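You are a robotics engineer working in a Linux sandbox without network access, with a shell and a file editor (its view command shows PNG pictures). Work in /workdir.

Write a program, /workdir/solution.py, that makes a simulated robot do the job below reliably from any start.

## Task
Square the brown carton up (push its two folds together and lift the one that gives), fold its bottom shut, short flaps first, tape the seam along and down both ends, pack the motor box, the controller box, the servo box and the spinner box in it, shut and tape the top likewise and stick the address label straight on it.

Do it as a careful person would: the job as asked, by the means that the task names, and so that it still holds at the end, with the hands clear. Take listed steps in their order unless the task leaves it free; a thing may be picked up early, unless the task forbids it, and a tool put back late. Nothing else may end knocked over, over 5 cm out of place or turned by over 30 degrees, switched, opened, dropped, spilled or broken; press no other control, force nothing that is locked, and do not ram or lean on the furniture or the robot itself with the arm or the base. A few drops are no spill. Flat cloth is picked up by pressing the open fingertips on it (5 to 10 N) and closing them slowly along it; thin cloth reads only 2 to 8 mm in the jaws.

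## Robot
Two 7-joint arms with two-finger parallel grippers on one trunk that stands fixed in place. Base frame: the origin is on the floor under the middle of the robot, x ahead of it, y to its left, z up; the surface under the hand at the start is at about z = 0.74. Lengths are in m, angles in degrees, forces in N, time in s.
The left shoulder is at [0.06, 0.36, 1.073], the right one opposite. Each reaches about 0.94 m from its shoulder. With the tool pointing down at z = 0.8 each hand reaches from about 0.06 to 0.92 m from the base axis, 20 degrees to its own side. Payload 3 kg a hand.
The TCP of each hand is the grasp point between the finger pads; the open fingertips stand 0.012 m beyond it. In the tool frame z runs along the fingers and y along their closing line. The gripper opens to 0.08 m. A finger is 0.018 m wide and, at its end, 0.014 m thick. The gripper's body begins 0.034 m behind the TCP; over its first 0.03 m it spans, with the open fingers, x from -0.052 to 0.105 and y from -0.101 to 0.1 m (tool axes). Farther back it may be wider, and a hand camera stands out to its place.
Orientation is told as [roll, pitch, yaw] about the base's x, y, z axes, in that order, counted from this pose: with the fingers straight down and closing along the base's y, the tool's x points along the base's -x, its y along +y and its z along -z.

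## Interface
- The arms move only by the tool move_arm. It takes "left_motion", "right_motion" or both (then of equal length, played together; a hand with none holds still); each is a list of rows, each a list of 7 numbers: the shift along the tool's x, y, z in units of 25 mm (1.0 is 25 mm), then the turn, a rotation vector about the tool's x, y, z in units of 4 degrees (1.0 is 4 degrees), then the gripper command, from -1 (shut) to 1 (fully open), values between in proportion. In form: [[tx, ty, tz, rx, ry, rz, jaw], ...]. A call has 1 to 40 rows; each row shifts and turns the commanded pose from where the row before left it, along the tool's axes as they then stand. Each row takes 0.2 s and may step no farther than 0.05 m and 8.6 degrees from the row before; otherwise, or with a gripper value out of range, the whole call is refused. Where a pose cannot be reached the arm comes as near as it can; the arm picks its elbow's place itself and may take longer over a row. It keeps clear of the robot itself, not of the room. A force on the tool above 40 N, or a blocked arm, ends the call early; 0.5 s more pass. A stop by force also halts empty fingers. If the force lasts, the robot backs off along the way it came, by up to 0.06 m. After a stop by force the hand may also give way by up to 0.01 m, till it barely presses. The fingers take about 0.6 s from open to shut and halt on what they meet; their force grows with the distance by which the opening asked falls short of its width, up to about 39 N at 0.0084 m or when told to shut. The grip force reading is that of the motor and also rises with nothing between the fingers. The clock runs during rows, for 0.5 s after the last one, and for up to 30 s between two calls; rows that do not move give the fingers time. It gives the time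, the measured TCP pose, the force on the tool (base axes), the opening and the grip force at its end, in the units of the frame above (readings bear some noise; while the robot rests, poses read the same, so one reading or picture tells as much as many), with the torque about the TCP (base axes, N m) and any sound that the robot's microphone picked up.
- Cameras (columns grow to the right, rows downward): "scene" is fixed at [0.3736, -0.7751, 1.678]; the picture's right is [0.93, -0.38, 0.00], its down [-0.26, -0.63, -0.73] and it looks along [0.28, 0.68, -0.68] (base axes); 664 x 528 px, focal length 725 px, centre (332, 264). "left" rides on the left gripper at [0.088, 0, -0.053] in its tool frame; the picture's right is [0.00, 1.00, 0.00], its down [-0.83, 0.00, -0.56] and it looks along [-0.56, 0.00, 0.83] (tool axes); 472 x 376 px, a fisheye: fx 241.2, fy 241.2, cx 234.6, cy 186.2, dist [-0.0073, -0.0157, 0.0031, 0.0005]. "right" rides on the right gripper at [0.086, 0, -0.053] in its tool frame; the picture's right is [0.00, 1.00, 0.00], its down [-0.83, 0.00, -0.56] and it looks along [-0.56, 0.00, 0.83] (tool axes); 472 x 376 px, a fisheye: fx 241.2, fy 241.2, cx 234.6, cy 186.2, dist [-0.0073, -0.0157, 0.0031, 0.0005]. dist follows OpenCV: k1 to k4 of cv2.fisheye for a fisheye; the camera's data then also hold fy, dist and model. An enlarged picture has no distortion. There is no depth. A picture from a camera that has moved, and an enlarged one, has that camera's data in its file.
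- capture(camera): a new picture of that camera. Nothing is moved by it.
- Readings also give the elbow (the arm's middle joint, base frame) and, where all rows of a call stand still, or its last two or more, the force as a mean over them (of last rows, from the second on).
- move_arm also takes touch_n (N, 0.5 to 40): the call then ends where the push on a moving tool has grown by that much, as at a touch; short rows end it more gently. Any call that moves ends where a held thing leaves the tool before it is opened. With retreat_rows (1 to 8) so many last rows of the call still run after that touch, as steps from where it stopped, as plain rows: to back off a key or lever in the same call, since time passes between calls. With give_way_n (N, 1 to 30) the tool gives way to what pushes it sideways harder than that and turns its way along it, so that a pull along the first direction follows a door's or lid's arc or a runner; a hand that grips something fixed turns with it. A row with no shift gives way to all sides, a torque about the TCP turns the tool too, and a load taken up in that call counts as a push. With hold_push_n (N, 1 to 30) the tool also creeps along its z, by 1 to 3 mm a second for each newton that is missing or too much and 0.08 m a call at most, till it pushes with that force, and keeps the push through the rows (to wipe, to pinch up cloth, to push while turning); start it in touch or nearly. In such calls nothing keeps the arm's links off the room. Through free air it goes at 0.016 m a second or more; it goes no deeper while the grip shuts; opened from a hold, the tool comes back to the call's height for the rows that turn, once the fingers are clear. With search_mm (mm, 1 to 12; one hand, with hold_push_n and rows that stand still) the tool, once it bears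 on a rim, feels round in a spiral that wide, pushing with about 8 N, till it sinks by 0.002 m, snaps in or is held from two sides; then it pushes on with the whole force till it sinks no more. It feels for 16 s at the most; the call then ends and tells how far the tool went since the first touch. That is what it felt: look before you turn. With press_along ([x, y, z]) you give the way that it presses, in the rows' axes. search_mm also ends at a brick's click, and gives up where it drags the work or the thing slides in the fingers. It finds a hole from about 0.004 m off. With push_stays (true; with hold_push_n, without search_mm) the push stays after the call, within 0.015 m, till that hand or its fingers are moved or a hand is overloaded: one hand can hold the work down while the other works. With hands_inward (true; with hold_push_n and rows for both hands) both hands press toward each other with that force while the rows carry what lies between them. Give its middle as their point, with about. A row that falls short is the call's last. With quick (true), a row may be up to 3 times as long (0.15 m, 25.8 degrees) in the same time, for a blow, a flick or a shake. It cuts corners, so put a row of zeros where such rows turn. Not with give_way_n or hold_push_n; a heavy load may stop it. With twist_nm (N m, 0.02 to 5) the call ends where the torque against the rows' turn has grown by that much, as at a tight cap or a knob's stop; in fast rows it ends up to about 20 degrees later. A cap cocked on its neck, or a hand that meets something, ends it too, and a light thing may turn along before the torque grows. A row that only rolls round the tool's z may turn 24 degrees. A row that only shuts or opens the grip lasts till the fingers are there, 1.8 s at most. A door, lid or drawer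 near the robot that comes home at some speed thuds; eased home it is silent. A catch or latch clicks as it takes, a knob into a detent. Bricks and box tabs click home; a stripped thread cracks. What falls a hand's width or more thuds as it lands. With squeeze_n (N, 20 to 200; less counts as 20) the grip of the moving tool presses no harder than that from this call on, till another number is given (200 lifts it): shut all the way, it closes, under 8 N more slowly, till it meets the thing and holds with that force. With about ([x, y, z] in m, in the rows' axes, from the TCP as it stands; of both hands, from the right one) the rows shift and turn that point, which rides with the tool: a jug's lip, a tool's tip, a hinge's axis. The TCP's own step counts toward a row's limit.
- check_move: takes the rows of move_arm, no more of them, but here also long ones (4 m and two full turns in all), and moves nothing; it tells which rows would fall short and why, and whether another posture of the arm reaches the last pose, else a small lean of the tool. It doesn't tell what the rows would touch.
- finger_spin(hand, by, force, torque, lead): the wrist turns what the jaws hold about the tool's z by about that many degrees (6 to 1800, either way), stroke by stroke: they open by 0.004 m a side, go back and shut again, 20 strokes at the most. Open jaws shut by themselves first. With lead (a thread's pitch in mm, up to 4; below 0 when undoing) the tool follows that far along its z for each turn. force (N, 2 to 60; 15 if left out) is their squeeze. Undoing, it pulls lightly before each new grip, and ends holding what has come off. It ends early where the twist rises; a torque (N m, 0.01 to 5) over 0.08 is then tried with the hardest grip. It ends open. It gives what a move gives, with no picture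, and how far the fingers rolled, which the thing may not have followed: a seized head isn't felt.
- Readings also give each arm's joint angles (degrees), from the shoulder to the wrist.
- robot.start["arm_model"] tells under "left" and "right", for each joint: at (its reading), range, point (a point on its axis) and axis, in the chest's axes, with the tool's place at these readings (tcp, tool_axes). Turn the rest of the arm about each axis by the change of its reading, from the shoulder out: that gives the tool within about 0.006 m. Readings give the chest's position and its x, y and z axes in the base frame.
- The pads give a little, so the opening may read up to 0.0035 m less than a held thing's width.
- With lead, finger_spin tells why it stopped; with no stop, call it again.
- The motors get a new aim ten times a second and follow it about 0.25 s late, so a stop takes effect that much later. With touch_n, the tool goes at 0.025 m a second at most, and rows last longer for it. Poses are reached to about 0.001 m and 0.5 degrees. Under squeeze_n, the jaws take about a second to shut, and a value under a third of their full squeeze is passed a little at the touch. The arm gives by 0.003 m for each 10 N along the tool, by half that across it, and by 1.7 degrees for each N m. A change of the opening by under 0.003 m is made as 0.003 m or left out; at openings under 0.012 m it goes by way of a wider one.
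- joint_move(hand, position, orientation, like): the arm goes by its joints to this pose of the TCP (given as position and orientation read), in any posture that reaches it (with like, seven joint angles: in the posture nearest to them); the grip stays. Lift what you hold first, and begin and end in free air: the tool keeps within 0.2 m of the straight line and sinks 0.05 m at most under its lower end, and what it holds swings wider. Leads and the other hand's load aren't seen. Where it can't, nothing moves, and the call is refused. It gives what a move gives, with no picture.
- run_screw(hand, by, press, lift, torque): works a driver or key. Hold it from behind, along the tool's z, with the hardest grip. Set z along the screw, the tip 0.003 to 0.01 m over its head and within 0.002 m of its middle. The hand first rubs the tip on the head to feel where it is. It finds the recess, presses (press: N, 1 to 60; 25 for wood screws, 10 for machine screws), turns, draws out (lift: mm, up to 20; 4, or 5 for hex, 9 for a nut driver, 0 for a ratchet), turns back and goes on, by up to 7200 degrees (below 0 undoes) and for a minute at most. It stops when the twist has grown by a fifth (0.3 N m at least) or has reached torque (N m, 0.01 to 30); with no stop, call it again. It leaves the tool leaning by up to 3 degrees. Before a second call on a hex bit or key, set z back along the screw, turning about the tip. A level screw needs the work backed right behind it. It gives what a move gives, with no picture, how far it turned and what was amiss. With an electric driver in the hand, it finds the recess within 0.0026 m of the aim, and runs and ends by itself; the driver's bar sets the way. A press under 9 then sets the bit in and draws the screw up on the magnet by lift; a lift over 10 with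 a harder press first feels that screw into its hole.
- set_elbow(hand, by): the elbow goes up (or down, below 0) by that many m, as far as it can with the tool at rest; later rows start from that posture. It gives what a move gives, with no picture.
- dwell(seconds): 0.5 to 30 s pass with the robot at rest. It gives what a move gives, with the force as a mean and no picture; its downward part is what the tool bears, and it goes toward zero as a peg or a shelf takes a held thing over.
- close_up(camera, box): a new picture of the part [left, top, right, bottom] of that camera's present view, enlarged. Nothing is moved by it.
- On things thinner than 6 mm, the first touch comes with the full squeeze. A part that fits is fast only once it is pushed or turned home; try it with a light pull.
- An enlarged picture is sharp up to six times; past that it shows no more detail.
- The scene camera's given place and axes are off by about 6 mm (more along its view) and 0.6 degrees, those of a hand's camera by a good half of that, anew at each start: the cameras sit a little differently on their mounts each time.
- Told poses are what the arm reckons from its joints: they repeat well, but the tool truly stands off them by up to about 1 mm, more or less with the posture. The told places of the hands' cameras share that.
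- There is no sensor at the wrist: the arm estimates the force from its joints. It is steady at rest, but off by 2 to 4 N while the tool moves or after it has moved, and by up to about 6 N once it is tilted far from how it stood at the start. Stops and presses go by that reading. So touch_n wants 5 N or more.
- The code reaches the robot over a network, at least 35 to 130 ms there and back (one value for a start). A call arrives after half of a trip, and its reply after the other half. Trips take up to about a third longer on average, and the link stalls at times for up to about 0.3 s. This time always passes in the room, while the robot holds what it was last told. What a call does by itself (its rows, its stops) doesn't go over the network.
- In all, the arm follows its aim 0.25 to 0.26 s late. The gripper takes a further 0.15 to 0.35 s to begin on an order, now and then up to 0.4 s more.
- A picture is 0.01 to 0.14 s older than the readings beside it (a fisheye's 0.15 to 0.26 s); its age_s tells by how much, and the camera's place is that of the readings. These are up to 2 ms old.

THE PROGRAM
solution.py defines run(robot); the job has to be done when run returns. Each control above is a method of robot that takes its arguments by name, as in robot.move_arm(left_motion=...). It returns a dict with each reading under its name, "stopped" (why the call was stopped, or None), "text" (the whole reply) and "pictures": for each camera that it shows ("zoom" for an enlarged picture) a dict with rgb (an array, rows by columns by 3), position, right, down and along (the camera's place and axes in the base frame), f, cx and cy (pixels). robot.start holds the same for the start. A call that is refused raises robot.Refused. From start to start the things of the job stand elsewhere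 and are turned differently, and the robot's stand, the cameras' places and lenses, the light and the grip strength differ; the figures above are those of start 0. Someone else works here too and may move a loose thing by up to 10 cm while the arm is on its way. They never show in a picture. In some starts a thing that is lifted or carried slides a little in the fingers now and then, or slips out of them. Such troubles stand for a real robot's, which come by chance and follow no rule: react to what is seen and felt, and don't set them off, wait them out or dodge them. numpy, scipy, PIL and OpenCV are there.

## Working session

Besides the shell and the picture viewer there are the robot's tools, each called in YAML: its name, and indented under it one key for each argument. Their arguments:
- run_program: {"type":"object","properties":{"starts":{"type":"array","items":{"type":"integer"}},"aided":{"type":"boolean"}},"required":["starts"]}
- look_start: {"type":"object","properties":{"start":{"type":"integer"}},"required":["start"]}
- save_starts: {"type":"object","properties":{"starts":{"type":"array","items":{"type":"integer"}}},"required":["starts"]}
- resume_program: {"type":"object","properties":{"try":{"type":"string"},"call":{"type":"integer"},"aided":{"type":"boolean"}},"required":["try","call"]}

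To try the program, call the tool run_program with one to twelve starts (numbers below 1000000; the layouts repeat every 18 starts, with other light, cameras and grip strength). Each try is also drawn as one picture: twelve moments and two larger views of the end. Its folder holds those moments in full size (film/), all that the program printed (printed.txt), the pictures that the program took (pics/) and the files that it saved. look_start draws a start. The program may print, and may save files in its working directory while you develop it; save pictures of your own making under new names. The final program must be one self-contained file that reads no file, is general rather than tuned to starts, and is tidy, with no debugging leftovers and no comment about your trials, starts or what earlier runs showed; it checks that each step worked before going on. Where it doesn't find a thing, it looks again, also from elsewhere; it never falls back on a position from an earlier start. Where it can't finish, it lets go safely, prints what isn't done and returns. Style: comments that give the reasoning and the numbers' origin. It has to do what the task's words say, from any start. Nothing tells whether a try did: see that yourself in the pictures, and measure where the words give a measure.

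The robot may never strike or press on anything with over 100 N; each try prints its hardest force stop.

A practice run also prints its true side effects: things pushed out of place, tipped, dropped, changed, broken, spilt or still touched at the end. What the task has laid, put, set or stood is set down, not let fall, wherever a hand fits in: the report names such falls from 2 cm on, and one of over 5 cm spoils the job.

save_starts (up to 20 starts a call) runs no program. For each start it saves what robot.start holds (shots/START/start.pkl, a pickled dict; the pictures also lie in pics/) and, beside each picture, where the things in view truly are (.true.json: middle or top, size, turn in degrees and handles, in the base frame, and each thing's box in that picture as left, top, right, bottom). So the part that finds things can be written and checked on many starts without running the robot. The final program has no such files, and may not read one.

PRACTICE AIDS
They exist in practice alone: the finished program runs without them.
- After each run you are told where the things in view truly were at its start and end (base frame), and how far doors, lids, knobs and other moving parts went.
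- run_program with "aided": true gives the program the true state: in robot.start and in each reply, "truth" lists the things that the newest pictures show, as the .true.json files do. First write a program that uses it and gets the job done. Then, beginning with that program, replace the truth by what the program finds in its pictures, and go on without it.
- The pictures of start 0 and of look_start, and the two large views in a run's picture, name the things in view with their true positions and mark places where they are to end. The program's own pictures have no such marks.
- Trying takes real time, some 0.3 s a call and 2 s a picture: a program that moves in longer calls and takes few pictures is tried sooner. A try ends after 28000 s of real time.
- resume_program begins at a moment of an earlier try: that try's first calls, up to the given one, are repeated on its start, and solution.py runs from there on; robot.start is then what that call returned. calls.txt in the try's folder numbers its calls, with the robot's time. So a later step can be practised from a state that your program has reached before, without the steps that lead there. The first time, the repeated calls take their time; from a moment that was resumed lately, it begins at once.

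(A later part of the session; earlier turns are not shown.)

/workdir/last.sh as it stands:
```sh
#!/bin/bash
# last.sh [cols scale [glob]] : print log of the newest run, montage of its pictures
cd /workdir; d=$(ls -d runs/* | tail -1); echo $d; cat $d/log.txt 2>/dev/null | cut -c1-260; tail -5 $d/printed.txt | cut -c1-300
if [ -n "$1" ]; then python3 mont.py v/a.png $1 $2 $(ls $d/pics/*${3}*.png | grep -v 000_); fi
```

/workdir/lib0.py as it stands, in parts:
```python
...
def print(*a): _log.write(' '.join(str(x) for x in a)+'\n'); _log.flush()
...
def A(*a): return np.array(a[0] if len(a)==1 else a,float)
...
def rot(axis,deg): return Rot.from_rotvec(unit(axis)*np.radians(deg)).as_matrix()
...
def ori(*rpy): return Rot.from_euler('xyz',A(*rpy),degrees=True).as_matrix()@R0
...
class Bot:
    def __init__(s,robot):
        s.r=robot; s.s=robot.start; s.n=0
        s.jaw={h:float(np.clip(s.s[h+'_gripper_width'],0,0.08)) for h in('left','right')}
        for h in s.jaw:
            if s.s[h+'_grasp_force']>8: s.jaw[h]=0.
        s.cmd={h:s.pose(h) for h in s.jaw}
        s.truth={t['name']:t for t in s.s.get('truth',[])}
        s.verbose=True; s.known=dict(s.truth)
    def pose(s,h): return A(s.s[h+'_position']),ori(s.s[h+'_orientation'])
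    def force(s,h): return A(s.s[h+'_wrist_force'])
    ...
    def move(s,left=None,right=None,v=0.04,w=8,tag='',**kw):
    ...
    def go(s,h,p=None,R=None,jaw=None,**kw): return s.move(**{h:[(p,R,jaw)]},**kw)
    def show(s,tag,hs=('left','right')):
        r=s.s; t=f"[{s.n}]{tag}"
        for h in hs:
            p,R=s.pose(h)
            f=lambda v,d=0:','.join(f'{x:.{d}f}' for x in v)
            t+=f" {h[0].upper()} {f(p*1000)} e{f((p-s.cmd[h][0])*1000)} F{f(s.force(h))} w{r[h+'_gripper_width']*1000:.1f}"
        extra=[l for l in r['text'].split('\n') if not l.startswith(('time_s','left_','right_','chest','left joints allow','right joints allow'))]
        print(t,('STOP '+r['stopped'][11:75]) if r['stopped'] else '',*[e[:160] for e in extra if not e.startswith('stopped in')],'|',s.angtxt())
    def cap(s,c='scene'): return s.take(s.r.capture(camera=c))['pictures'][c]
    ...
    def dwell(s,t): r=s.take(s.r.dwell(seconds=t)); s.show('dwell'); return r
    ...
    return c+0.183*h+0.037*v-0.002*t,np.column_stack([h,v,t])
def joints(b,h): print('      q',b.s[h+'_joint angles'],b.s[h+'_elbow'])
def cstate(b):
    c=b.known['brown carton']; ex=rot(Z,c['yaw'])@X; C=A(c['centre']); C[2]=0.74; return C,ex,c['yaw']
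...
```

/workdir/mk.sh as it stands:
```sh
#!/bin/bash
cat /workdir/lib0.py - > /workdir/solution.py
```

```bash
cd /workdir; ls runs/00[2-5]*/pics | head -60; ls pics
```

```text
runs/002_start1/pics:
000_left.json
000_left.png
000_right.json
000_right.png
000_scene.json
000_scene.png

runs/003_start14/pics:
000_left.json
000_left.png
000_right.json
000_right.png
000_scene.json
000_scene.png
001_zoom.json
001_zoom.png
002_zoom.json
002_zoom.png
003_zoom.json
003_zoom.png
004_zoom.json
004_zoom.png
005_zoom.json
005_zoom.png
006_zoom.json
006_zoom.png
008_zoom.json
008_zoom.png
010_zoom.json
010_zoom.png
014_zoom.json
014_zoom.png
018_zoom.json
018_zoom.png
020_zoom.json
020_zoom.png
021_scene.json
021_scene.png

runs/004_start14/pics:
000_left.json
000_left.png
000_right.json
000_right.png
000_scene.json
000_scene.png
002_zoom.json
002_zoom.png
004_zoom.json
004_zoom.png
007_zoom.json
007_zoom.png
009_zoom.json
009_zoom.png

runs/005_start9/pics:
000_left.json
000_left.png
000_right.json
```

View /workdir/runs/012_start15/pics/024_scene.png

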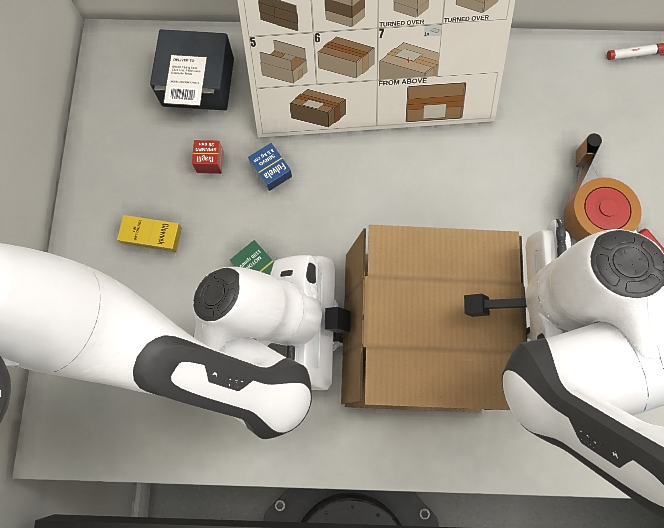

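```bash
cd /workdir; cat runs/011_start15/log.txt | head -8; cat runs/013_start15/log.txt; python3 - <<'E'
import json,numpy as np
for s in range(18):
    t={x['name']:x for x in json.load(open(f'shots/{s}/pics/000_scene.true.json'))['things']}
    for c in('left','right'):
        for x in json.load(open(f'shots/{s}/pics/000_{c}.true.json'))['things']: t.setdefault(x['name'],x)
    f=lambda n:(f"{t[n]['centre'][0]:.2f},{t[n]['centre'][1]:+.2f},{t[n]['yaw']:4.0f}" if n in t else '      -       ')
    print(s,' | '.join(f(n) for n in('brown carton','motor box','controller box','servo box','spinner box','red tape gun','address label')))
E
```

```text
[1] R 547,-88,840 e-1,1,-0 F1,-2,-1 w80.0  | kb=0 kt=0 kw=178 fb=0 ft=0 lb=0 lt=0 lw=2 C557,-14,742 y-97 t0
[2] R 548,-88,770 e0,0,0 F1,-1,0 w80.0  | kb=0 kt=0 kw=178 fb=0 ft=0 lb=0 lt=0 lw=2 C557,-14,742 y-97 t0
[3] R 548,-88,765 e0,-0,4 F-4,-3,11 w80.0  | kb=0 kt=0 kw=178 fb=0 ft=0 lb=0 lt=0 lw=2 C557,-14,742 y-97 t0
[4] R 463,-153,765 e3,2,4 F5,3,10 w80.0  | kb=0 kt=0 kw=178 fb=0 ft=0 lb=0 lt=0 lw=2 C467,-75,742 y-90 t0
[5] R 460,-155,860 e-0,-0,-0 F-0,0,-2 w80.0  | kb=0 kt=0 kw=178 fb=0 ft=0 lb=0 lt=0 lw=2 C465,-76,742 y-90 t0
[6] L 465,58,875 e0,0,-0 F-2,-2,0 w29.4 R 465,-356,860 e0,0,0 F0,-1,-2 w30.4  | kb=0 kt=0 kw=178 fb=0 ft=0 lb=0 lt=0 lw=2 C465,-76,742 y-90 t0
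[7] L 464,58,776 e-1,0,0 F1,-1,2 w29.4 R 465,-356,770 e-0,0,0 F1,-1,0 w30.4  | kb=0 kt=0 kw=178 fb=0 ft=0 lb=0 lt=0 lw=2 C465,-76,742 y-90 t0
[8] L 465,54,755 e0,1,-0 F-0,-3,2 w29.4 R 465,-350,754 e0,1,0 F0,-1,-0 w30.4  | kb=0 kt=0 kw=178 fb=0 ft=0 lb=0 lt=0 lw=2 C465,-76,742 y-90 t0
[1] R 466,-222,861 e0,-1,12 F1,-2,1 w30.4 STOP row 5 (right hand): the force on the tool changed by as much as  | kb=0 kt=0 kw=96 fb=0 ft=0 lb=0 lt=0 lw=83 C465,-75,747 y-90 t3
[2] R 466,-221,861 e0,0,2 F-0,-3,5 w30.4  | kb=0 kt=0 kw=96 fb=0 ft=0 lb=0 lt=0 lw=83 C465,-75,747 y-90 t3
[3] L 462,74,817 e-3,-74,-139 F0,-0,2 w29.4 STOP row 4 (left hand): the arm was blocked; the commanded pose is no the left forearm leant on something, up to 135 N hardest press of base, trunk or arm so far: 79 N stops so far: 1 | kb=0 kt=0 kw=134 fb=0 ft=0 lb=0 lt=0 lw=45 C464,5,742 y-90 t0
[4] R 466,-207,860 e0,-1,0 F-0,-11,3 w30.4  hardest press of base, trunk or arm so far: 79 N stops so far: 1 | kb=0 kt=0 kw=136 fb=0 ft=0 lb=0 lt=0 lw=43 C465,19,742 y-90 t0
[5] R 466,-199,861 e1,-19,3 F-0,-1,-2 w30.4 STOP row 3 (right hand): the force on the tool passed its limit at 48 the left forearm leant on something, up to 27 N hardest press of base, trunk or arm so far: 79 N stops so far: 2, the hardest at 48 N | kb=0 kt=0 kw=137 fb=0 ft=0 lb=0 lt=0 lw=42 C467,29,742 y-90 t0
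[6] R 466,-193,858 e0,-37,8 F0,-0,-0 w30.4 STOP row 3 (left hand): the arm was blocked (forearm on something out the left forearm leant on something, up to 83 N hardest press of base, trunk or arm so far: 79 N stops so far: 3, the hardest at 48 N | kb=0 kt=0 kw=146 fb=0 ft=0 lb=0 lt=0 lw=33 C465,38,742 y-90 t0
[7] R 465,-132,840 e-0,0,-0 F1,-1,-0 w30.4  the left forearm leant on something, up to 21 N hardest press of base, trunk or arm so far: 79 N stops so far: 3, the hardest at 48 N | kb=0 kt=0 kw=148 fb=0 ft=0 lb=0 lt=0 lw=32 C465,38,742 y-90 t0
[8] R 466,-111,826 e0,0,0 F1,-2,0 w30.4  the left forearm leant on something, up to 22 N hardest press of base, trunk or arm so far: 79 N stops so far: 3, the hardest at 48 N | kb=0 kt=0 kw=154 fb=0 ft=0 lb=0 lt=0 lw=25 C465,40,742 y-90 t0
[9] R 466,-93,807 e0,0,-0 F0,-1,0 w30.4  the left forearm leant on something, up to 22 N hardest press of base, trunk or arm so far: 79 N stops so far: 3, the hardest at 48 N | kb=0 kt=0 kw=162 fb=0 ft=0 lb=0 lt=0 lw=18 C465,42,742 y-90 t0
[11] R 467,-132,840 e1,0,0 F0,0,-1 w30.4  the left forearm leant on something, up to 23 N hardest press of base, trunk or arm so far: 79 N stops so far: 3, the hardest at 48 N | kb=0 kt=0 kw=162 fb=0 ft=0 lb=0 lt=0 lw=18 C465,42,742 y-90 t0
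[12] R 466,-179,858 e0,1,0 F0,-1,-2 w30.4  the left forearm leant on something, up to 22 N hardest press of base, trunk or arm so far: 79 N stops so far: 3, the hardest at 48 N | kb=0 kt=0 kw=162 fb=0 ft=0 lb=0 lt=0 lw=18 C465,42,742 y-90 t0
[13] R 466,-204,859 e-0,2,-0 F1,1,-1 w30.4  the left forearm leant on something, up to 22 N hardest press of base, trunk or arm so far: 79 N stops so far: 3, the hardest at 48 N | kb=0 kt=0 kw=162 fb=0 ft=0 lb=0 lt=0 lw=18 C465,42,742 y-90 t0
[14] R 466,-230,858 e-0,2,0 F0,1,-1 w30.4  the left forearm leant on something, up to 22 N hardest press of base, trunk or arm so far: 79 N stops so far: 3, the hardest at 48 N | kb=0 kt=0 kw=162 fb=0 ft=0 lb=0 lt=0 lw=18 C465,42,742 y-90 t0
[15] R 466,-255,850 e-0,1,-1 F0,0,0 w30.4  the left forearm leant on something, up to 21 N hardest press of base, trunk or arm so far: 79 N stops so far: 3, the hardest at 48 N | kb=0 kt=0 kw=162 fb=0 ft=0 lb=0 lt=0 lw=18 C465,42,742 y-90 t0
[16] R 465,-375,900 e-1,1,-1 F2,0,-2 w30.4  the left forearm leant on something, up to 23 N hardest press of base, trunk or arm so far: 79 N stops so far: 3, the hardest at 48 N | kb=0 kt=0 kw=162 fb=0 ft=0 lb=0 lt=0 lw=18 C465,42,742 y-90 t0
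[17]dwell L 464,87,820 e2,13,3 F0,-2,0 w29.4 R 465,-375,900 e-1,1,-1 F2,0,-2 w30.4  the left forearm leant on something, up to 19 N hardest press of base, trunk or arm so far: 79 N stops so far: 3, the hardest at 48 N | kb=0 kt=0 kw=162 fb=0 ft=0 lb=0 lt=0 lw=18 C465,42,742 y-90 t0
[19]dwell L 464,87,820 e2,13,3 F0,-2,0 w29.4 R 465,-375,900 e-1,1,-1 F2,-0,-2 w30.4  the left forearm leant on something, up to 19 N hardest press of base, trunk or arm so far: 79 N stops so far: 3, the hardest at 48 N | kb=0 kt=0 kw=162 fb=0 ft=0 lb=0 lt=0 lw=18 C465,42,742 y-90 t0
0 0.66,-0.05, 121 | 0.62,+0.33, -71 | 0.75,+0.36, 114 | 0.78,+0.18, 156 | 0.81,+0.09, 107 | 0.62,-0.39,  -1 | 0.89,+0.30,-100
1 0.45,+0.01, 142 | 0.49,+0.24,  53 | 0.61,+0.38,-117 | 0.68,+0.10, 122 | 0.75,+0.28, 115 | 0.62,-0.44, -12 | 0.87,+0.29, -59
2       -        | 0.72,+0.28,  69 | 0.51,+0.36,-147 | 0.74,+0.40, -24 | 0.60,+0.27,-110 |       -        | 0.86,+0.29, -97
3       -        | 0.65,+0.24, -59 | 0.48,+0.23, 159 | 0.72,+0.46, -64 | 0.67,+0.33,  46 |       -        | 0.84,+0.39, -94
4       -        | 0.64,+0.25, -56 | 0.50,+0.30,-170 | 0.77,+0.24, -74 | 0.68,+0.38,  49 |       -        | 0.94,+0.22, -80
5 0.60,-0.01, -94 | 0.65,+0.22, -98 | 0.58,+0.35,  89 | 0.74,+0.32,-107 | 0.90,+0.41, -39 |       -        | 0.86,+0.24, -90
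6       -        | 0.64,+0.19, 162 | 0.64,+0.36, 169 | 0.81,+0.16,-153 | 0.72,+0.23, 134 |       -        | 0.87,+0.34,-109
7       -        | 0.69,+0.20, -90 | 0.50,+0.20,-101 | 0.79,+0.18, -85 | 0.78,+0.32, 117 | 0.75,-0.40,   3 | 0.88,+0.32, -71
8 0.65,+0.02, -85 | 0.65,+0.21,-144 | 0.63,+0.33, 117 | 0.61,+0.43, 112 | 0.78,+0.22, 163 | 0.60,-0.31,  -2 | 0.78,+0.38,-103
9 0.63,+0.02, -92 | 0.82,+0.45,  75 | 0.64,+0.22, -69 | 0.68,+0.42,-117 | 0.76,+0.27,   7 |       -        | 0.91,+0.37, -89
10       -        | 0.61,+0.22,-107 | 0.60,+0.34,  40 | 0.80,+0.15,-154 | 0.78,+0.28,   1 | 0.63,-0.30,  -2 | 0.86,+0.28, -88
11       -        | 0.53,+0.24, 115 | 0.53,+0.36, -59 | 0.56,+0.46, 148 | 0.73,+0.28, 156 |       -        | 0.86,+0.28, -86
12 0.56,-0.03,-111 | 0.58,+0.21,-134 | 0.51,+0.38, 104 | 0.69,+0.22, 179 | 0.67,+0.35,  -2 |       -        | 0.90,+0.25, -74
13 0.71,-0.03, -98 | 0.72,+0.16, -77 | 0.77,+0.25,  82 | 0.52,+0.13, -22 | 0.56,+0.22,  37 |       -        | 0.92,+0.30, -96
14 0.67,+0.08, -86 | 0.55,+0.27,  37 | 0.72,+0.49, 178 | 0.72,+0.27, -77 | 0.61,+0.39, 150 | 0.74,-0.27,   0 | 0.82,+0.37,-100
15 0.56,-0.01, -97 | 0.55,+0.18, 133 | 0.61,+0.37, 172 | 0.74,+0.17, 126 | 0.75,+0.28,  90 | 0.64,-0.41,  35 | 0.87,+0.31, -92
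16 0.70,-0.03, -81 | 0.69,+0.17,-168 | 0.63,+0.34, -90 | 0.79,+0.21,-105 | 0.86,+0.40, 163 |       -        | 0.93,+0.24, -65
17 0.59,+0.05, -72 | 0.54,+0.24,-178 | 0.75,+0.26, 102 | 0.48,+0.36, 113 | 0.70,+0.41, 132 |       -        | 0.87,+0.30, -60
```

```bash
cd /workdir; cat mont.py; python3 mont.py v/a.png 3 0.7 runs/004_start14/pics/00[2479]_zoom.png runs/003_start14/pics/01[48]_zoom.png
```

```text
import sys, cv2, numpy as np
def mont(files, out, cols=3, scale=1.0, labels=None):
    ims=[cv2.imread(f) if isinstance(f,str) else f for f in files]
    h=max(i.shape[0] for i in ims); w=max(i.shape[1] for i in ims)
    rows=(len(ims)+cols-1)//cols
    M=np.zeros((rows*h,cols*w,3),np.uint8)
    for k,i in enumerate(ims):
        r,c=divmod(k,cols); M[r*h:r*h+i.shape[0],c*w:c*w+i.shape[1]]=i
        lab=labels[k] if labels else (files[k].split('/')[-1] if isinstance(files[k],str) else str(k))
        cv2.putText(M,lab,(c*w+4,r*h+16),0,0.5,(0,255,255),1)
    if scale!=1: M=cv2.resize(M,None,fx=scale,fy=scale,interpolation=cv2.INTER_AREA if scale<1 else cv2.INTER_CUBIC)
    cv2.imwrite(out,M)
if __name__=='__main__':
    mont(sys.argv[4:],sys.argv[1],int(sys.argv[2]),float(sys.argv[3]))
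```

View /workdir/v/a.png

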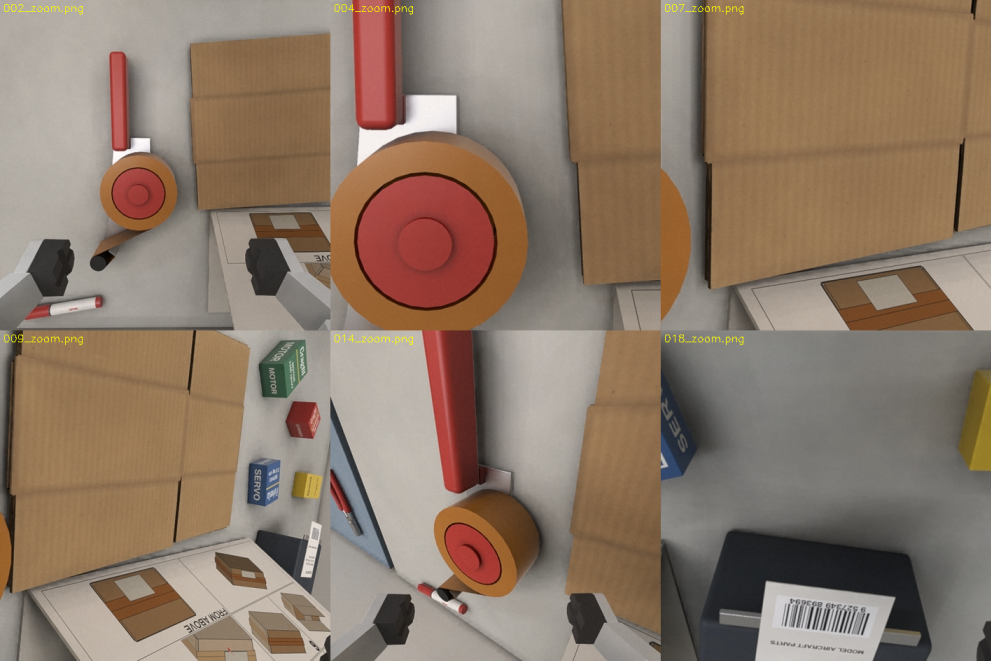

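```bash
cd /workdir; ls runs/00[5-9]*/pics runs/010*/pics | grep -v json | tr '\n' ' '; python3 mont.py v/a.png 3 0.8 $(ls runs/005_start9/pics/*zoom.png | head -6)
```

```text
runs/005_start9/pics: 000_left.png 000_right.png 000_scene.png 013_scene.png 014_zoom.png 015_zoom.png 016_right.png 018_zoom.png 024_zoom.png 025_scene.png  runs/006_start15/pics: 000_left.png 000_right.png 000_scene.png 033_scene.png 034_left.png 035_right.png  runs/007_start15/pics: 038_left.png 039_scene.png  runs/008_start15/pics: 000_left.png 000_right.png 000_scene.png 005_zoom.png 009_zoom.png 012_zoom.png 016_zoom.png  runs/009_start15/pics: 000_left.png 000_right.png 000_scene.png 002_right.png 003_zoom.png 007_right.png 015_scene.png 016_zoom.png 017_zoom.png  runs/010_start15/pics: 030_scene.png 031_zoom.png 037_zoom.png 041_zoom.png 049_zoom.png 053_zoom.png 
```

View /workdir/v/a.png

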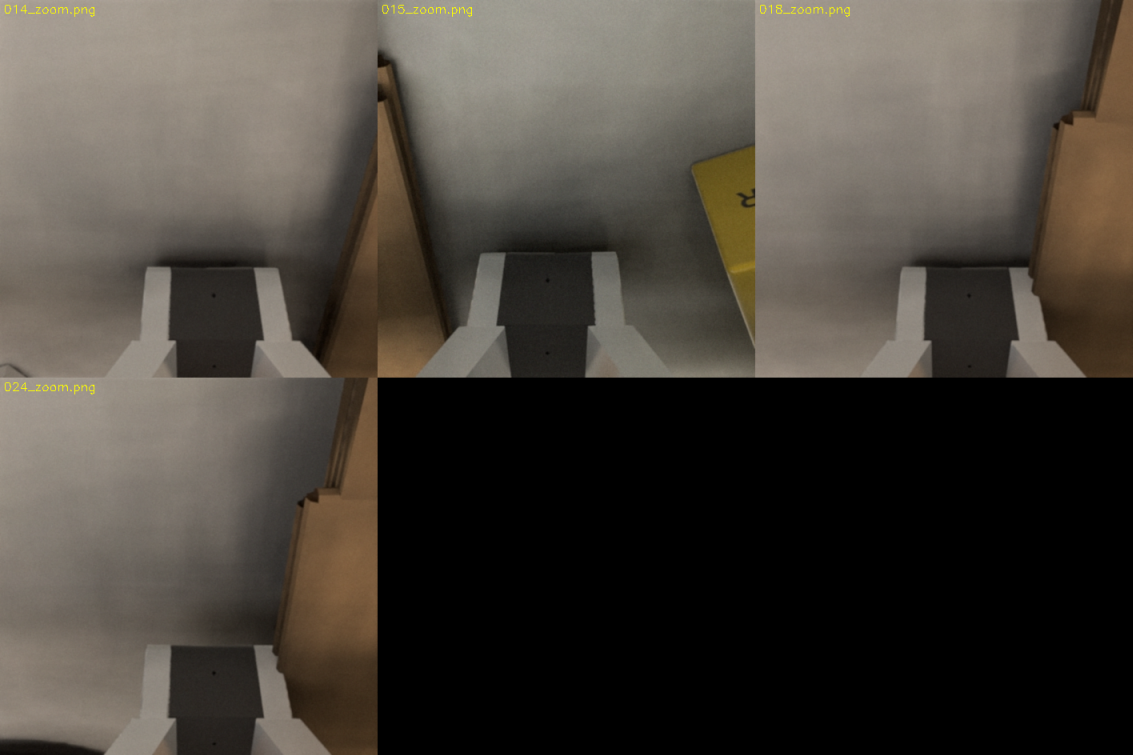

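```bash
cd /workdir; python3 mont.py v/a.png 3 0.75 runs/009_start15/pics/003_zoom.png runs/009_start15/pics/01[67]_zoom.png runs/010_start15/pics/0{31,41,53}_zoom.png
```

```text
(no output)
```

View /workdir/v/a.png

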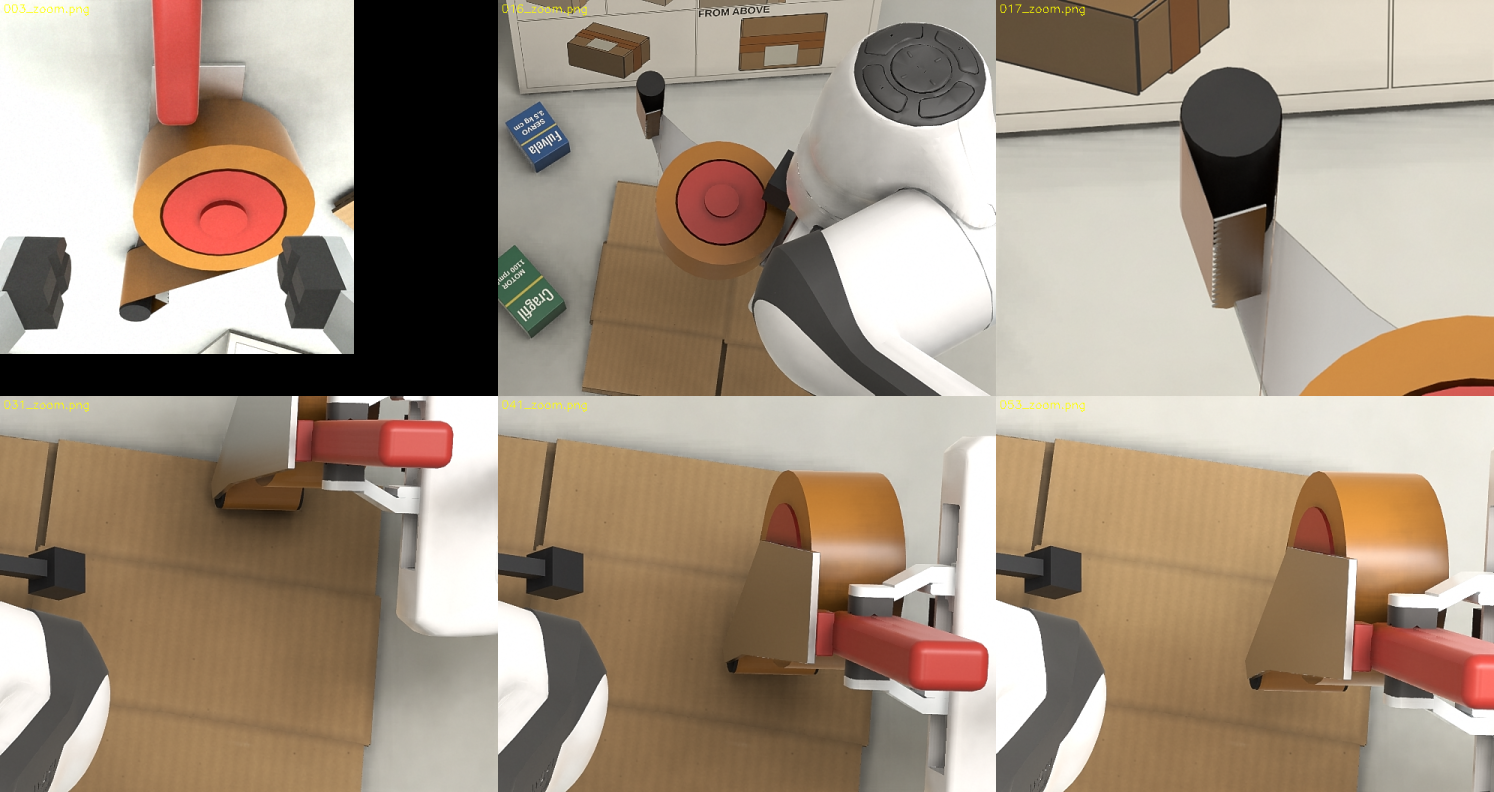

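```bash
cd /workdir
python3 - <<'E'
s=open('lib0.py').read()
s=s.replace("""w{r[h+'_gripper_width']*1000:.1f}\"""","""w{r[h+'_gripper_width']*1000:.0f}\"+(f" q{f(r[h+'_joint angles'])} E{f(A(r[h+'_elbow'])*100)}" if s.q else '')""")
s=s.replace("s.verbose=True;","s.verbose=True; s.q=False;")
s=s.replace("'right joints allow'))]","'right joints allow','hardest press','stops so far'))]")
open('lib0.py','w').write(s)
E
./mk.sh <<'E'
def run(robot):
    b=Bot(robot); b.q=True; b.show('start')
    C,ex,yaw=cstate(b)
    p=b.cmd['right'][0]
    b.go('right',p-0.045*Z-0.004*ex,touch_n=6,v=0.01)
    b.go('right',b.cmd['right'][0]-0.005*Z,v=0.002)
    pl,Rl=b.cmd['left']
    b.go('left',pl-0.02*ex+0.02*Z,v=0.005)
    b.go('left',pl-0.08*ex+0.15*Z,ori(0,0,-90))
    b.cap('scene')
E
```

```text
(no output)
```

resume_program:
  try: "012_start15"
  call: 19
  aided: true

```text
start 15: the program ran to its end; ended at 32 s after 5 calls; force stops 0; side effects: none; picture: runs/014_start15/film.png
truly, at the start (base frame, m): brown carton middle [0.557, -0.014, 0.742], turned -97.0 degrees; motor box middle [0.553, 0.176, 0.759], turned 133.0 degrees; brown carton inside top [0.515, -0.009, 0.818], turned -97.0 degrees; controller box middle [0.615, 0.366, 0.752], turned 172.0 degrees; servo box middle [0.74, 0.17, 0.755], turned 126.0 degrees; spinner box middle [0.753, 0.278, 0.76], turned 90.0 degrees; address label middle [0.868, 0.314, 0.815], turned -92.0 degrees; brown carton back wall middle [0.538, -0.163, 0.751], turned to 178.0 degrees (shut 90.0, open 0.0); brown carton back top flap middle [0.624, -0.174, 0.751], turned to 0.0 degrees (shut 90.0, open 0.0); brown carton back bottom flap middle [0.452, -0.152, 0.751], turned to 0.0 degrees (shut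 90.0, open 0.0); brown carton front top flap middle [0.643, -0.025, 0.742], turned to 0.0 degrees (shut 90.0, open 0.0); brown carton left wall middle [0.561, 0.021, 0.748], turned to 2.0 degrees (shut 90.0, open 0.0); brown carton front bottom flap middle [0.471, -0.003, 0.742], turned to 0.0 degrees (shut 90.0, open 0.0); brown carton left top flap middle [0.643, 0.01, 0.748], turned to 0.0 degrees (shut 90.0, open 0.0); brown carton left bottom flap middle [0.48, 0.031, 0.748], turned to 0.0 degrees (shut 90.0, open 0.0); red tape gun middle [0.641, -0.413, 0.769], turned 35.0 degrees
truly, at the end (base frame, m): brown carton middle [0.465, -0.01, 0.742], turned -90.0 degrees; brown carton inside top [0.423, -0.01, 0.818], turned -90.0 degrees; controller box middle [0.615, 0.366, 0.752], turned 172.0 degrees; servo box middle [0.74, 0.17, 0.755], turned 126.0 degrees; spinner box middle [0.753, 0.278, 0.76], turned 90.0 degrees; address label middle [0.868, 0.314, 0.815], turned -92.0 degrees; brown carton back wall middle [0.465, -0.138, 0.824], turned to 148.7 degrees (shut 90.0, open 0.0); brown carton back top flap middle [0.552, -0.137, 0.824], turned to 0.0 degrees (shut 90.0, open 0.0); brown carton back bottom flap middle [0.379, -0.138, 0.824], turned to 0.0 degrees (shut 90.0, open 0.0); brown carton left wall middle [0.465, 0.037, 0.784], turned to 31.3 degrees (shut 90.0, open 0.0); brown carton left bottom flap middle [0.383, 0.037, 0.784], turned to 0.0 degrees (shut 90.0, open 0.0); brown carton left top flap middle [0.547, 0.038, 0.784], turned to 0.0 degrees (shut 90.0, open 0.0); brown carton front bottom flap middle [0.379, -0.01, 0.742], turned to 0.1 degrees (shut 90.0, open 0.0); brown carton front top flap middle [0.551, -0.009, 0.742],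 turned to 0.3 degrees (shut 90.0, open 0.0); red tape gun middle [0.641, -0.413, 0.769], turned 35.0 degrees
truly, parts that move: brown carton back wall turns from 90 (shut) to 0 (open) degrees: 178 at the start, 96.7 to 178 on the way, 148.7 at the end; brown carton back top flap turns from 90 (shut) to 0 (open) degrees: 0 at the start, 0 to 0 on the way, 0 at the end; brown carton back bottom flap turns from 90 (shut) to 0 (open) degrees: 0 at the start, 0 to 0 on the way, 0 at the end; brown carton front top flap turns from 90 (shut) to 0 (open) degrees: 0 at the start, 0 to 0.4 on the way, 0.3 at the end; brown carton left wall turns from 90 (shut) to 0 (open) degrees: 2 at the start, 2 to 83.3 on the way, 31.3 at the end; brown carton front bottom flap turns from 90 (shut) to 0 (open) degrees: 0 at the start, 0 to 0.1 on the way, 0.1 at the end; brown carton left top flap turns from 90 (shut) to 0 (open) degrees: 0 at the start, 0 to 0 on the way, 0 at the end; brown carton left bottom flap turns from 90 (shut) to 0 (open) degrees: 0 at the start, 0 to 0 on the way, 0 at the end
```

```bash
cd /workdir; ./last.sh
```

```text
runs/014_start15
[0]start L 465,48,756 e0,0,0 F1,-0,-0 w29 q-19,47,42,140,-15,-6,-64 E34,40,124 R 466,-221,894 e0,0,0 F1,-3,-0 w30 q20,-1,-1,151,0,30,109 E13,-34,139  | kb=0 kt=0 kw=96 fb=0 ft=0 lb=0 lt=0 lw=83 rt=0 C465,-75,747 y-90 t2
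[1] R 465,-221,886 e-0,-4,37 F1,-3,0 w30 q20,0,-1,151,0,29,109 E14,-33,139 STOP row 2 (right hand): the force on the tool changed by as much as  | kb=0 kt=0 kw=96 fb=0 ft=0 lb=0 lt=0 lw=83 rt=0 C465,-75,747 y-90 t3
[2] R 466,-221,885 e1,-0,5 F-2,-4,11 w30 q20,0,-1,151,0,28,108 E14,-33,139  | kb=0 kt=0 kw=96 fb=0 ft=0 lb=0 lt=0 lw=83 rt=0 C465,-75,747 y-90 t3
[3] L 465,69,776 e0,1,0 F-0,-3,-1 w29 q-25,44,46,143,-16,-3,-64 E32,42,126  | kb=0 kt=0 kw=110 fb=0 ft=0 lb=0 lt=0 lw=69 rt=0 C465,-50,744 y-90 t1
[4] L 464,128,905 e-1,0,-1 F0,-0,-0 w29 q-29,5,58,144,-7,34,-55 E15,33,138  | kb=0 kt=0 kw=148 fb=0 ft=0 lb=0 lt=0 lw=31 rt=0 C465,-10,742 y-90 t0
```

```bash
cd /workdir; ./mk.sh <<'E'
def run(robot):
    b=Bot(robot); b.q=False
    C,ex,yaw=cstate(b)
    lf=C-0.11*ex; B=C+0.11*ex
    R=ori(0,0,-90); w=0.065; g=15
    RR=ori(g,0,0); d=RR[:,2]; o=-RR[:,1]
    def stop(beta,x):
        RL=rot(X,-beta)@R
        tip=RL@A(-0.009,0,0.012); low=RL@A(0.009,0,0.012)
        pl=lf-tip+x*ex; pl[2]=0.741-low[2]
        return pl,RL
    def notch(th,de=0,dz=0):
        t=np.radians(th); K=B+0.150*(np.cos(t)*ex+np.sin(t)*Z)+0.006*Z
        dep=0.008+0.006*min(1,th/40)
        O=K-dep*Z-dep*max(np.tan(np.radians(-0*g)),min(np.tan(np.radians(g)),1/np.tan(t)))*ex
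        return O-w/2*o-0.012*d+de*ex+dz*Z,RR,w
    b.move(left=[(stop(0,-0.01)[0]+0.1*Z,R,0.03)],right=[notch(2,0.015,0.1)])
    b.move(left=[(stop(0,-0.01)[0]+0.02*Z,)],right=[notch(2,0.015,0.02)])
    b.move(left=[stop(0,-0.005)],right=[notch(2,0.012,0.002)],v=0.01)
    b.move(left=[stop(0,0.008)],right=[notch(2,-0.008,0.002)],v=0.003)
    for a in (4,8,15,20,30,45,60,70,83):
        relax=0.008*np.clip((a-8)/22,0,1)
        b.move(right=[notch(a,relax-0.008,0.002)],left=[stop(np.clip(a-40,0,32),0.008-relax)],v=0.01,w=3)
    b.go('right',b.cmd['right'][0]-0.02*Z,touch_n=6,v=0.01)
    b.go('right',b.cmd['right'][0]-0.003*Z,v=0.002)
    off=b.cmd['right'][0]-notch(83)[0]; print(off)
    b.cap('scene')
    pl,Rl=b.cmd['left']
    b.go('left',pl-0.01*ex+0.01*Z,v=0.005)
    b.go('left',pl-0.1*ex+0.07*Z,ori(0,0,-90)); b.go('left',pl-0.15*ex+0.2*Z,ori(0,0,-90))
    P=lambda th:b.cmd0+0.15*(np.cos(np.radians(th))*ex+np.sin(np.radians(th))*Z)
    b.cmd0=b.cmd['right'][0]-0.15*(np.cos(np.radians(83))*ex+np.sin(np.radians(83))*Z)
    for a in (90,100,110,120,130,140,130,120,110,100,90):
        b.go('right',P(a)+(0.004*Z if b.n>24 else 0),v=0.01)
        if a==140: b.cap('scene')
    b.go('right',b.cmd['right'][0]+0.05*ex+0.05*Z,v=0.01)
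    b.dwell(2); b.cap('scene');b.dwell(20)
E
```

```text
(no output)
```

resume_program:
  try: "011_start15"
  call: 5
  aided: true

```text
start 15: the program ran to its end; ended at 70 s after 35 calls; force stops 1, the hardest at 45 N; side effects: none; picture: runs/015_start15/film.png
truly, at the start (base frame, m): brown carton middle [0.557, -0.014, 0.742], turned -97.0 degrees; motor box middle [0.553, 0.176, 0.759], turned 133.0 degrees; brown carton inside top [0.515, -0.009, 0.818], turned -97.0 degrees; controller box middle [0.615, 0.366, 0.752], turned 172.0 degrees; servo box middle [0.74, 0.17, 0.755], turned 126.0 degrees; spinner box middle [0.753, 0.278, 0.76], turned 90.0 degrees; address label middle [0.868, 0.314, 0.815], turned -92.0 degrees; brown carton back wall middle [0.538, -0.163, 0.751], turned to 178.0 degrees (shut 90.0, open 0.0); brown carton back top flap middle [0.624, -0.174, 0.751], turned to 0.0 degrees (shut 90.0, open 0.0); brown carton back bottom flap middle [0.452, -0.152, 0.751], turned to 0.0 degrees (shut 90.0, open 0.0); brown carton front top flap middle [0.643, -0.025, 0.742], turned to 0.0 degrees (shut 90.0, open 0.0); brown carton left wall middle [0.561, 0.021, 0.748], turned to 2.0 degrees (shut 90.0, open 0.0); brown carton front bottom flap middle [0.471, -0.003, 0.742], turned to 0.0 degrees (shut 90.0, open 0.0); brown carton left top flap middle [0.643, 0.01, 0.748], turned to 0.0 degrees (shut 90.0, open 0.0); brown carton left bottom flap middle [0.48, 0.031, 0.748], turned to 0.0 degrees (shut 90.0, open 0.0); red tape gun middle [0.641, -0.413, 0.769], turned 35.0 degrees
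truly, at the end (base frame, m): brown carton middle [0.464, -0.077, 0.742], turned -90.0 degrees; motor box middle [0.553, 0.176, 0.759], turned 133.0 degrees; brown carton inside top [0.422, -0.077, 0.818], turned -90.0 degrees; controller box middle [0.615, 0.366, 0.752], turned 172.0 degrees; servo box middle [0.74, 0.17, 0.755], turned 126.0 degrees; spinner box middle [0.753, 0.278, 0.76], turned 90.0 degrees; address label middle [0.868, 0.314, 0.815], turned -92.0 degrees; brown carton back wall middle [0.464, -0.227, 0.751], turned to 178.0 degrees (shut 90.0, open 0.0); brown carton back top flap middle [0.551, -0.227, 0.751], turned to 0.3 degrees (shut 90.0, open 0.0); brown carton back bottom flap middle [0.378, -0.227, 0.751], turned to 0.3 degrees (shut 90.0, open 0.0); brown carton front top flap middle [0.551, -0.077, 0.742], turned to -0.0 degrees (shut 90.0, open 0.0); brown carton front bottom flap middle [0.378, -0.077, 0.742], turned to 0.0 degrees (shut 90.0, open 0.0); brown carton left wall middle [0.464, -0.042, 0.748], turned to 2.0 degrees (shut 90.0, open 0.0); brown carton left top flap middle [0.547, -0.042, 0.748], turned to 0.1 degrees (shut 90.0, open 0.0); brown carton left bottom flap middle [0.382, -0.042, 0.748], turned to 0.1 degrees (shut 90.0, open 0.0); red tape gun middle [0.641, -0.413, 0.769], turned 35.0 degrees
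truly, parts that move: brown carton back wall turns from 90 (shut) to 0 (open) degrees: 178 at the start, 178 to 178 on the way, 178 at the end; brown carton back top flap turns from 90 (shut) to 0 (open) degrees: 0 at the start, 0 to 0.3 on the way, 0.3 at the end; brown carton back bottom flap turns from 90 (shut) to 0 (open) degrees: 0 at the start, 0 to 0.3 on the way, 0.3 at the end; brown carton front top flap turns from 90 (shut) to 0 (open) degrees: 0 at the start, 0 to 0 on the way, -0 at the end; brown carton left wall turns from 90 (shut) to 0 (open) degrees: 2 at the start, 2 to 2 on the way, 2 at the end; brown carton front bottom flap turns from 90 (shut) to 0 (open) degrees: 0 at the start, 0 to 0.1 on the way, 0 at the end; brown carton left top flap turns from 90 (shut) to 0 (open) degrees: 0 at the start, 0 to 0.1 on the way, 0.1 at the end; brown carton left bottom flap turns from 90 (shut) to 0 (open) degrees: 0 at the start, 0 to 0.1 on the way, 0.1 at the end
```

```bash
cd /workdir; ./last.sh 3 0.6 | sed 's/kb=0 kt=0 //; s/fb=0 ft=0 lb=0 lt=0//'
```

```text
runs/015_start15
[1] L 465,53,852 e-0,0,-1 F-1,-1,0 w29 R 466,-320,863 e1,0,-0 F0,-1,-1 w65  | kw=178  lw=2 C465,-76,742 y-90 t0
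[2] L 465,52,773 e-0,-1,0 F2,-0,0 w29 R 466,-320,783 e1,1,-0 F0,-0,-0 w65  | kw=178  lw=2 C465,-76,742 y-90 t0
[3] L 465,48,753 e-0,-0,-0 F-1,2,7 w29 R 467,-317,765 e2,0,-0 F0,-0,-0 w65  | kw=178  lw=2 C465,-76,742 y-90 t0
[4] L 465,42,753 e0,7,-0 F-1,18,5 w30 R 468,-305,765 e2,-7,-0 F0,-21,0 w68  | kw=178  lw=2 C466,-76,742 y-90 t0
[5] L 465,42,753 e0,7,-0 F-0,19,4 w30 R 467,-304,770 e2,-7,0 F1,-22,-3 w68  | kw=178  lw=2 C465,-76,743 y-90 t1
[6] L 465,43,753 e0,8,-0 F-3,21,6 w29 R 467,-304,780 e2,-8,0 F2,-23,-1 w68  | kw=178  lw=2 C465,-75,746 y-90 t2
[7] L 465,44,753 e0,7,-0 F-2,16,5 w29 R 467,-301,797 e2,-7,1 F1,-22,-1 w68  | kw=178  lw=2 C465,-74,751 y-90 t5
[8] L 465,45,752 e0,6,-1 F-1,13,4 w29 R 467,-299,809 e2,-7,1 F2,-22,-1 w68  | kw=178  lw=2 C466,-73,755 y-90 t7
[9] L 465,49,753 e0,6,-0 F-1,15,4 w29 R 467,-292,832 e2,-7,2 F0,-23,2 w68  | kw=178  lw=2 C465,-68,762 y-90 t11
[10] L 465,56,753 e0,12,-1 F-1,0,0 w29 R 469,-277,858 e4,-17,-2 F0,-0,-0 w80 STOP row 4 (right hand): the force on the tool passed its limit at 45 | kw=178  lw=2 C465,-65,742 y-90 t0
[11] L 465,45,755 e-0,-1,-0 F2,-1,1 w29 R 464,-230,885 e-1,-1,1 F1,-1,-2 w65  | kw=178  lw=2 C464,-77,742 y-90 t0
[12] L 465,47,756 e-0,-1,0 F1,-2,1 w29 R 465,-207,896 e-0,-2,1 F-0,-1,-1 w65  | kw=178  lw=2 C464,-77,742 y-90 t0
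[13] L 464,47,756 e-1,-1,-0 F0,-2,-0 w29 R 464,-175,904 e-1,-1,1 F-0,-2,-2 w65  | kw=178  lw=2 C464,-77,742 y-90 t0
[14] R 464,-176,883 e-1,-1,0 F1,-0,-0 w65  | kw=178  lw=2 C464,-77,742 y-90 t0
[15] R 464,-176,881 e-1,-2,1 F-0,-1,2 w65  | kw=178  lw=2 C464,-77,742 y-90 t0
[ 0.     0.    -0.021]
[17] L 465,57,766 e-0,-1,-0 F0,-3,0 w29  | kw=178  lw=2 C464,-77,742 y-90 t0
[18] L 464,147,825 e-1,-1,-1 F-1,-2,1 w29  | kw=178  lw=2 C464,-77,742 y-90 t0
[19] L 464,198,955 e-1,-0,-1 F-0,-0,-0 w29  | kw=178  lw=2 C464,-77,742 y-90 t0
[20] R 464,-157,882 e-1,-1,1 F0,-2,-0 w65  | kw=178  lw=2 C464,-77,742 y-90 t0
[21] R 464,-132,880 e-1,-2,1 F-0,-2,-3 w65  | kw=178  lw=2 C464,-77,742 y-90 t0
[22] R 464,-106,873 e-1,-1,1 F1,-1,-0 w65  | kw=178  lw=2 C464,-77,742 y-90 t0
[23] R 464,-82,862 e-1,-2,1 F1,-1,-1 w65  | kw=178  lw=2 C464,-77,742 y-90 t0
[24] R 464,-60,848 e-1,-1,2 F0,-1,-0 w65  | kw=178  lw=2 C464,-77,742 y-90 t0
[25] R 465,-42,828 e-0,-1,1 F0,-2,0 w65  | kw=178  lw=2 C464,-77,742 y-90 t0
[27] R 464,-61,851 e-1,-1,1 F1,-0,-2 w65  | kw=178  lw=2 C464,-77,742 y-90 t0
[28] R 465,-83,866 e-0,-2,1 F1,1,-1 w65  | kw=178  lw=2 C464,-77,742 y-90 t0
[29] R 464,-106,877 e-1,-1,1 F0,1,-1 w65  | kw=178  lw=2 C464,-77,742 y-90 t0
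[30] R 464,-131,884 e-1,-1,1 F2,0,-2 w65  | kw=178  lw=2 C464,-77,742 y-90 t0
[31] R 464,-158,886 e-1,-2,1 F1,1,-2 w65  | kw=178  lw=2 C464,-77,742 y-90 t0
[32] R 465,-208,936 e0,-2,1 F1,0,-3 w65  | kw=178  lw=2 C464,-77,742 y-90 t0
[33]dwell L 464,197,955 e-1,-1,-1 F0,-1,0 w29 R 465,-207,936 e-0,-1,1 F1,0,-3 w65  | kw=178  lw=2 C464,-77,742 y-90 t0
[35]dwell L 464,197,955 e-1,-1,-1 F0,-1,0 w29 R 465,-207,936 e-0,-1,1 F1,-0,-3 w65  | kw=178  lw=2 C464,-77,742 y-90 t0
```

```bash
cd /workdir; ./mk.sh <<'E'
def run(robot):
    b=Bot(robot); b.verbose=False
    R=ori(0,0,-90)
    def fing(P,ex,side,beta,h,x):
        # side -1: left stop, +1: right; beta>0 tilts the top outward; h height of lowest tip edge; x overlap
        RL=rot(X,beta*side)@R
        tip=RL@A(0.009*side,0,0.012); low=min((RL@A(s*0.009,0,0.012))[2] for s in(1,-1))
        pl=P-tip-side*x*ex; pl[2]=0.74+h-low
        return pl,RL,0.03
    C,ex,yaw=cstate(b)
    b.move(left=[fing(C-0.11*ex,ex,-1,0,0.1,-0.01)],right=[fing(C+0.26*ex,ex,1,0,0.1,-0.02)])
    for bl,hl,br,hr,x in[(0,1,0,2,5),(0,1,0,2,8),(0,1,0,2,11),(0,1,0,6,5),(0,1,0,6,8),(0,1,10,6,5),(0,1,10,6,8),(0,1,-4,2,8),(-4,1,0,2,8),(0,4,0,2,5),(0,4,0,6,5),(0,4,10,6,5),(5,3,10,7,5),(0,1,3,2,8)]:
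        C,ex,yaw=cstate(b); lf=C-0.11*ex; rf=C+0.267*ex; x*=1e-3; hl*=1e-3; hr*=1e-3
        b.move(left=[fing(lf,ex,-1,bl,hl+0.01,-0.006),fing(lf,ex,-1,bl,hl,-0.006)],right=[fing(rf,ex,1,br,hr+0.01,-0.006),fing(rf,ex,1,br,hr,-0.006)],v=0.01)
        b.move(left=[fing(lf,ex,-1,bl,hl,x+0.001)],right=[fing(rf,ex,1,br,hr,x)],v=0.004)
        o=[f"F{b.force('left')[1]:.0f},{b.force('right')[1]:.0f}"]
        for dz in(0.005,0.012):
            b.move(right=[fing(rf,ex,1,br,hr+dz,x)],v=0.003)
            o.append(f"lw{b.truth['brown carton left wall']['now']:.1f} t{b.truth['brown carton']['tilt']} F{b.force('right')[1]:.0f}")
        b.move(right=[fing(rf,ex,1,br,hr,x),fing(rf,ex,1,br,hr,-0.006)],left=[fing(lf,ex,-1,bl,hl,x),fing(lf,ex,-1,bl,hl,-0.006)],v=0.004)
        print((bl,hl,br,hr,x),*o,'rest',b.truth['brown carton left wall']['now'])
E
```

```text
(no output)
```

resume_program:
  try: "011_start15"
  call: 5
  aided: true

```text
start 15: the program ran to its end; ended at 104 s after 71 calls; force stops 0; side effects: none; picture: runs/016_start15/film.png
truly, at the start (base frame, m): brown carton middle [0.557, -0.014, 0.742], turned -97.0 degrees; motor box middle [0.553, 0.176, 0.759], turned 133.0 degrees; brown carton inside top [0.515, -0.009, 0.818], turned -97.0 degrees; controller box middle [0.615, 0.366, 0.752], turned 172.0 degrees; servo box middle [0.74, 0.17, 0.755], turned 126.0 degrees; spinner box middle [0.753, 0.278, 0.76], turned 90.0 degrees; address label middle [0.868, 0.314, 0.815], turned -92.0 degrees; brown carton back wall middle [0.538, -0.163, 0.751], turned to 178.0 degrees (shut 90.0, open 0.0); brown carton back top flap middle [0.624, -0.174, 0.751], turned to 0.0 degrees (shut 90.0, open 0.0); brown carton back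 bottom flap middle [0.452, -0.152, 0.751], turned to 0.0 degrees (shut 90.0, open 0.0); brown carton front top flap middle [0.643, -0.025, 0.742], turned to 0.0 degrees (shut 90.0, open 0.0); brown carton left wall middle [0.561, 0.021, 0.748], turned to 2.0 degrees (shut 90.0, open 0.0); brown carton front bottom flap middle [0.471, -0.003, 0.742], turned to 0.0 degrees (shut 90.0, open 0.0); brown carton left top flap middle [0.643, 0.01, 0.748], turned to 0.0 degrees (shut 90.0, open 0.0); brown carton left bottom flap middle [0.48, 0.031, 0.748], turned to 0.0 degrees (shut 90.0, open 0.0); red tape gun middle [0.641, -0.413, 0.769], turned 35.0 degrees
truly, at the end (base frame, m): brown carton middle [0.463, -0.154, 0.742], turned -90.0 degrees; motor box middle [0.553, 0.176, 0.759], turned 133.0 degrees; brown carton inside top [0.421, -0.154, 0.818], turned -90.0 degrees; controller box middle [0.615, 0.366, 0.752], turned 172.0 degrees; servo box middle [0.74, 0.17, 0.755], turned 126.0 degrees; spinner box middle [0.753, 0.278, 0.76], turned 90.0 degrees; address label middle [0.868, 0.314, 0.815], turned -92.0 degrees; brown carton left wall middle [0.463, -0.119, 0.748], turned to 2.0 degrees (shut 90.0, open 0.0); brown carton left top flap middle [0.545, -0.119, 0.748], turned to 0.0 degrees (shut 90.0, open 0.0); brown carton left bottom flap middle [0.38, -0.119, 0.748], turned to 0.0 degrees (shut 90.0, open 0.0); brown carton back wall middle [0.463, -0.304, 0.751], turned to 178.0 degrees (shut 90.0, open 0.0); brown carton back top flap middle [0.55, -0.304, 0.751], turned to 0.0 degrees (shut 90.0, open 0.0); brown carton front top flap middle [0.549, -0.154, 0.742], turned to 0.0 degrees (shut 90.0, open 0.0); brown carton front bottom flap middle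 [0.377, -0.155, 0.742], turned to 0.1 degrees (shut 90.0, open 0.0); brown carton back bottom flap middle [0.377, -0.304, 0.751], turned to 0.0 degrees (shut 90.0, open 0.0); red tape gun middle [0.641, -0.413, 0.769], turned 35.0 degrees
truly, parts that move: brown carton back wall turns from 90 (shut) to 0 (open) degrees: 178 at the start, 177.9 to 178 on the way, 178 at the end; brown carton back top flap turns from 90 (shut) to 0 (open) degrees: 0 at the start, 0 to 0 on the way, 0 at the end; brown carton back bottom flap turns from 90 (shut) to 0 (open) degrees: 0 at the start, 0 to 0 on the way, 0 at the end; brown carton front top flap turns from 90 (shut) to 0 (open) degrees: 0 at the start, 0 to 0 on the way, 0 at the end; brown carton left wall turns from 90 (shut) to 0 (open) degrees: 2 at the start, 2 to 2.1 on the way, 2 at the end; brown carton front bottom flap turns from 90 (shut) to 0 (open) degrees: 0 at the start, 0 to 0.1 on the way, 0.1 at the end; brown carton left top flap turns from 90 (shut) to 0 (open) degrees: 0 at the start, 0 to 0 on the way, 0 at the end; brown carton left bottom flap turns from 90 (shut) to 0 (open) degrees: 0 at the start, 0 to 0 on the way, 0 at the end
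```

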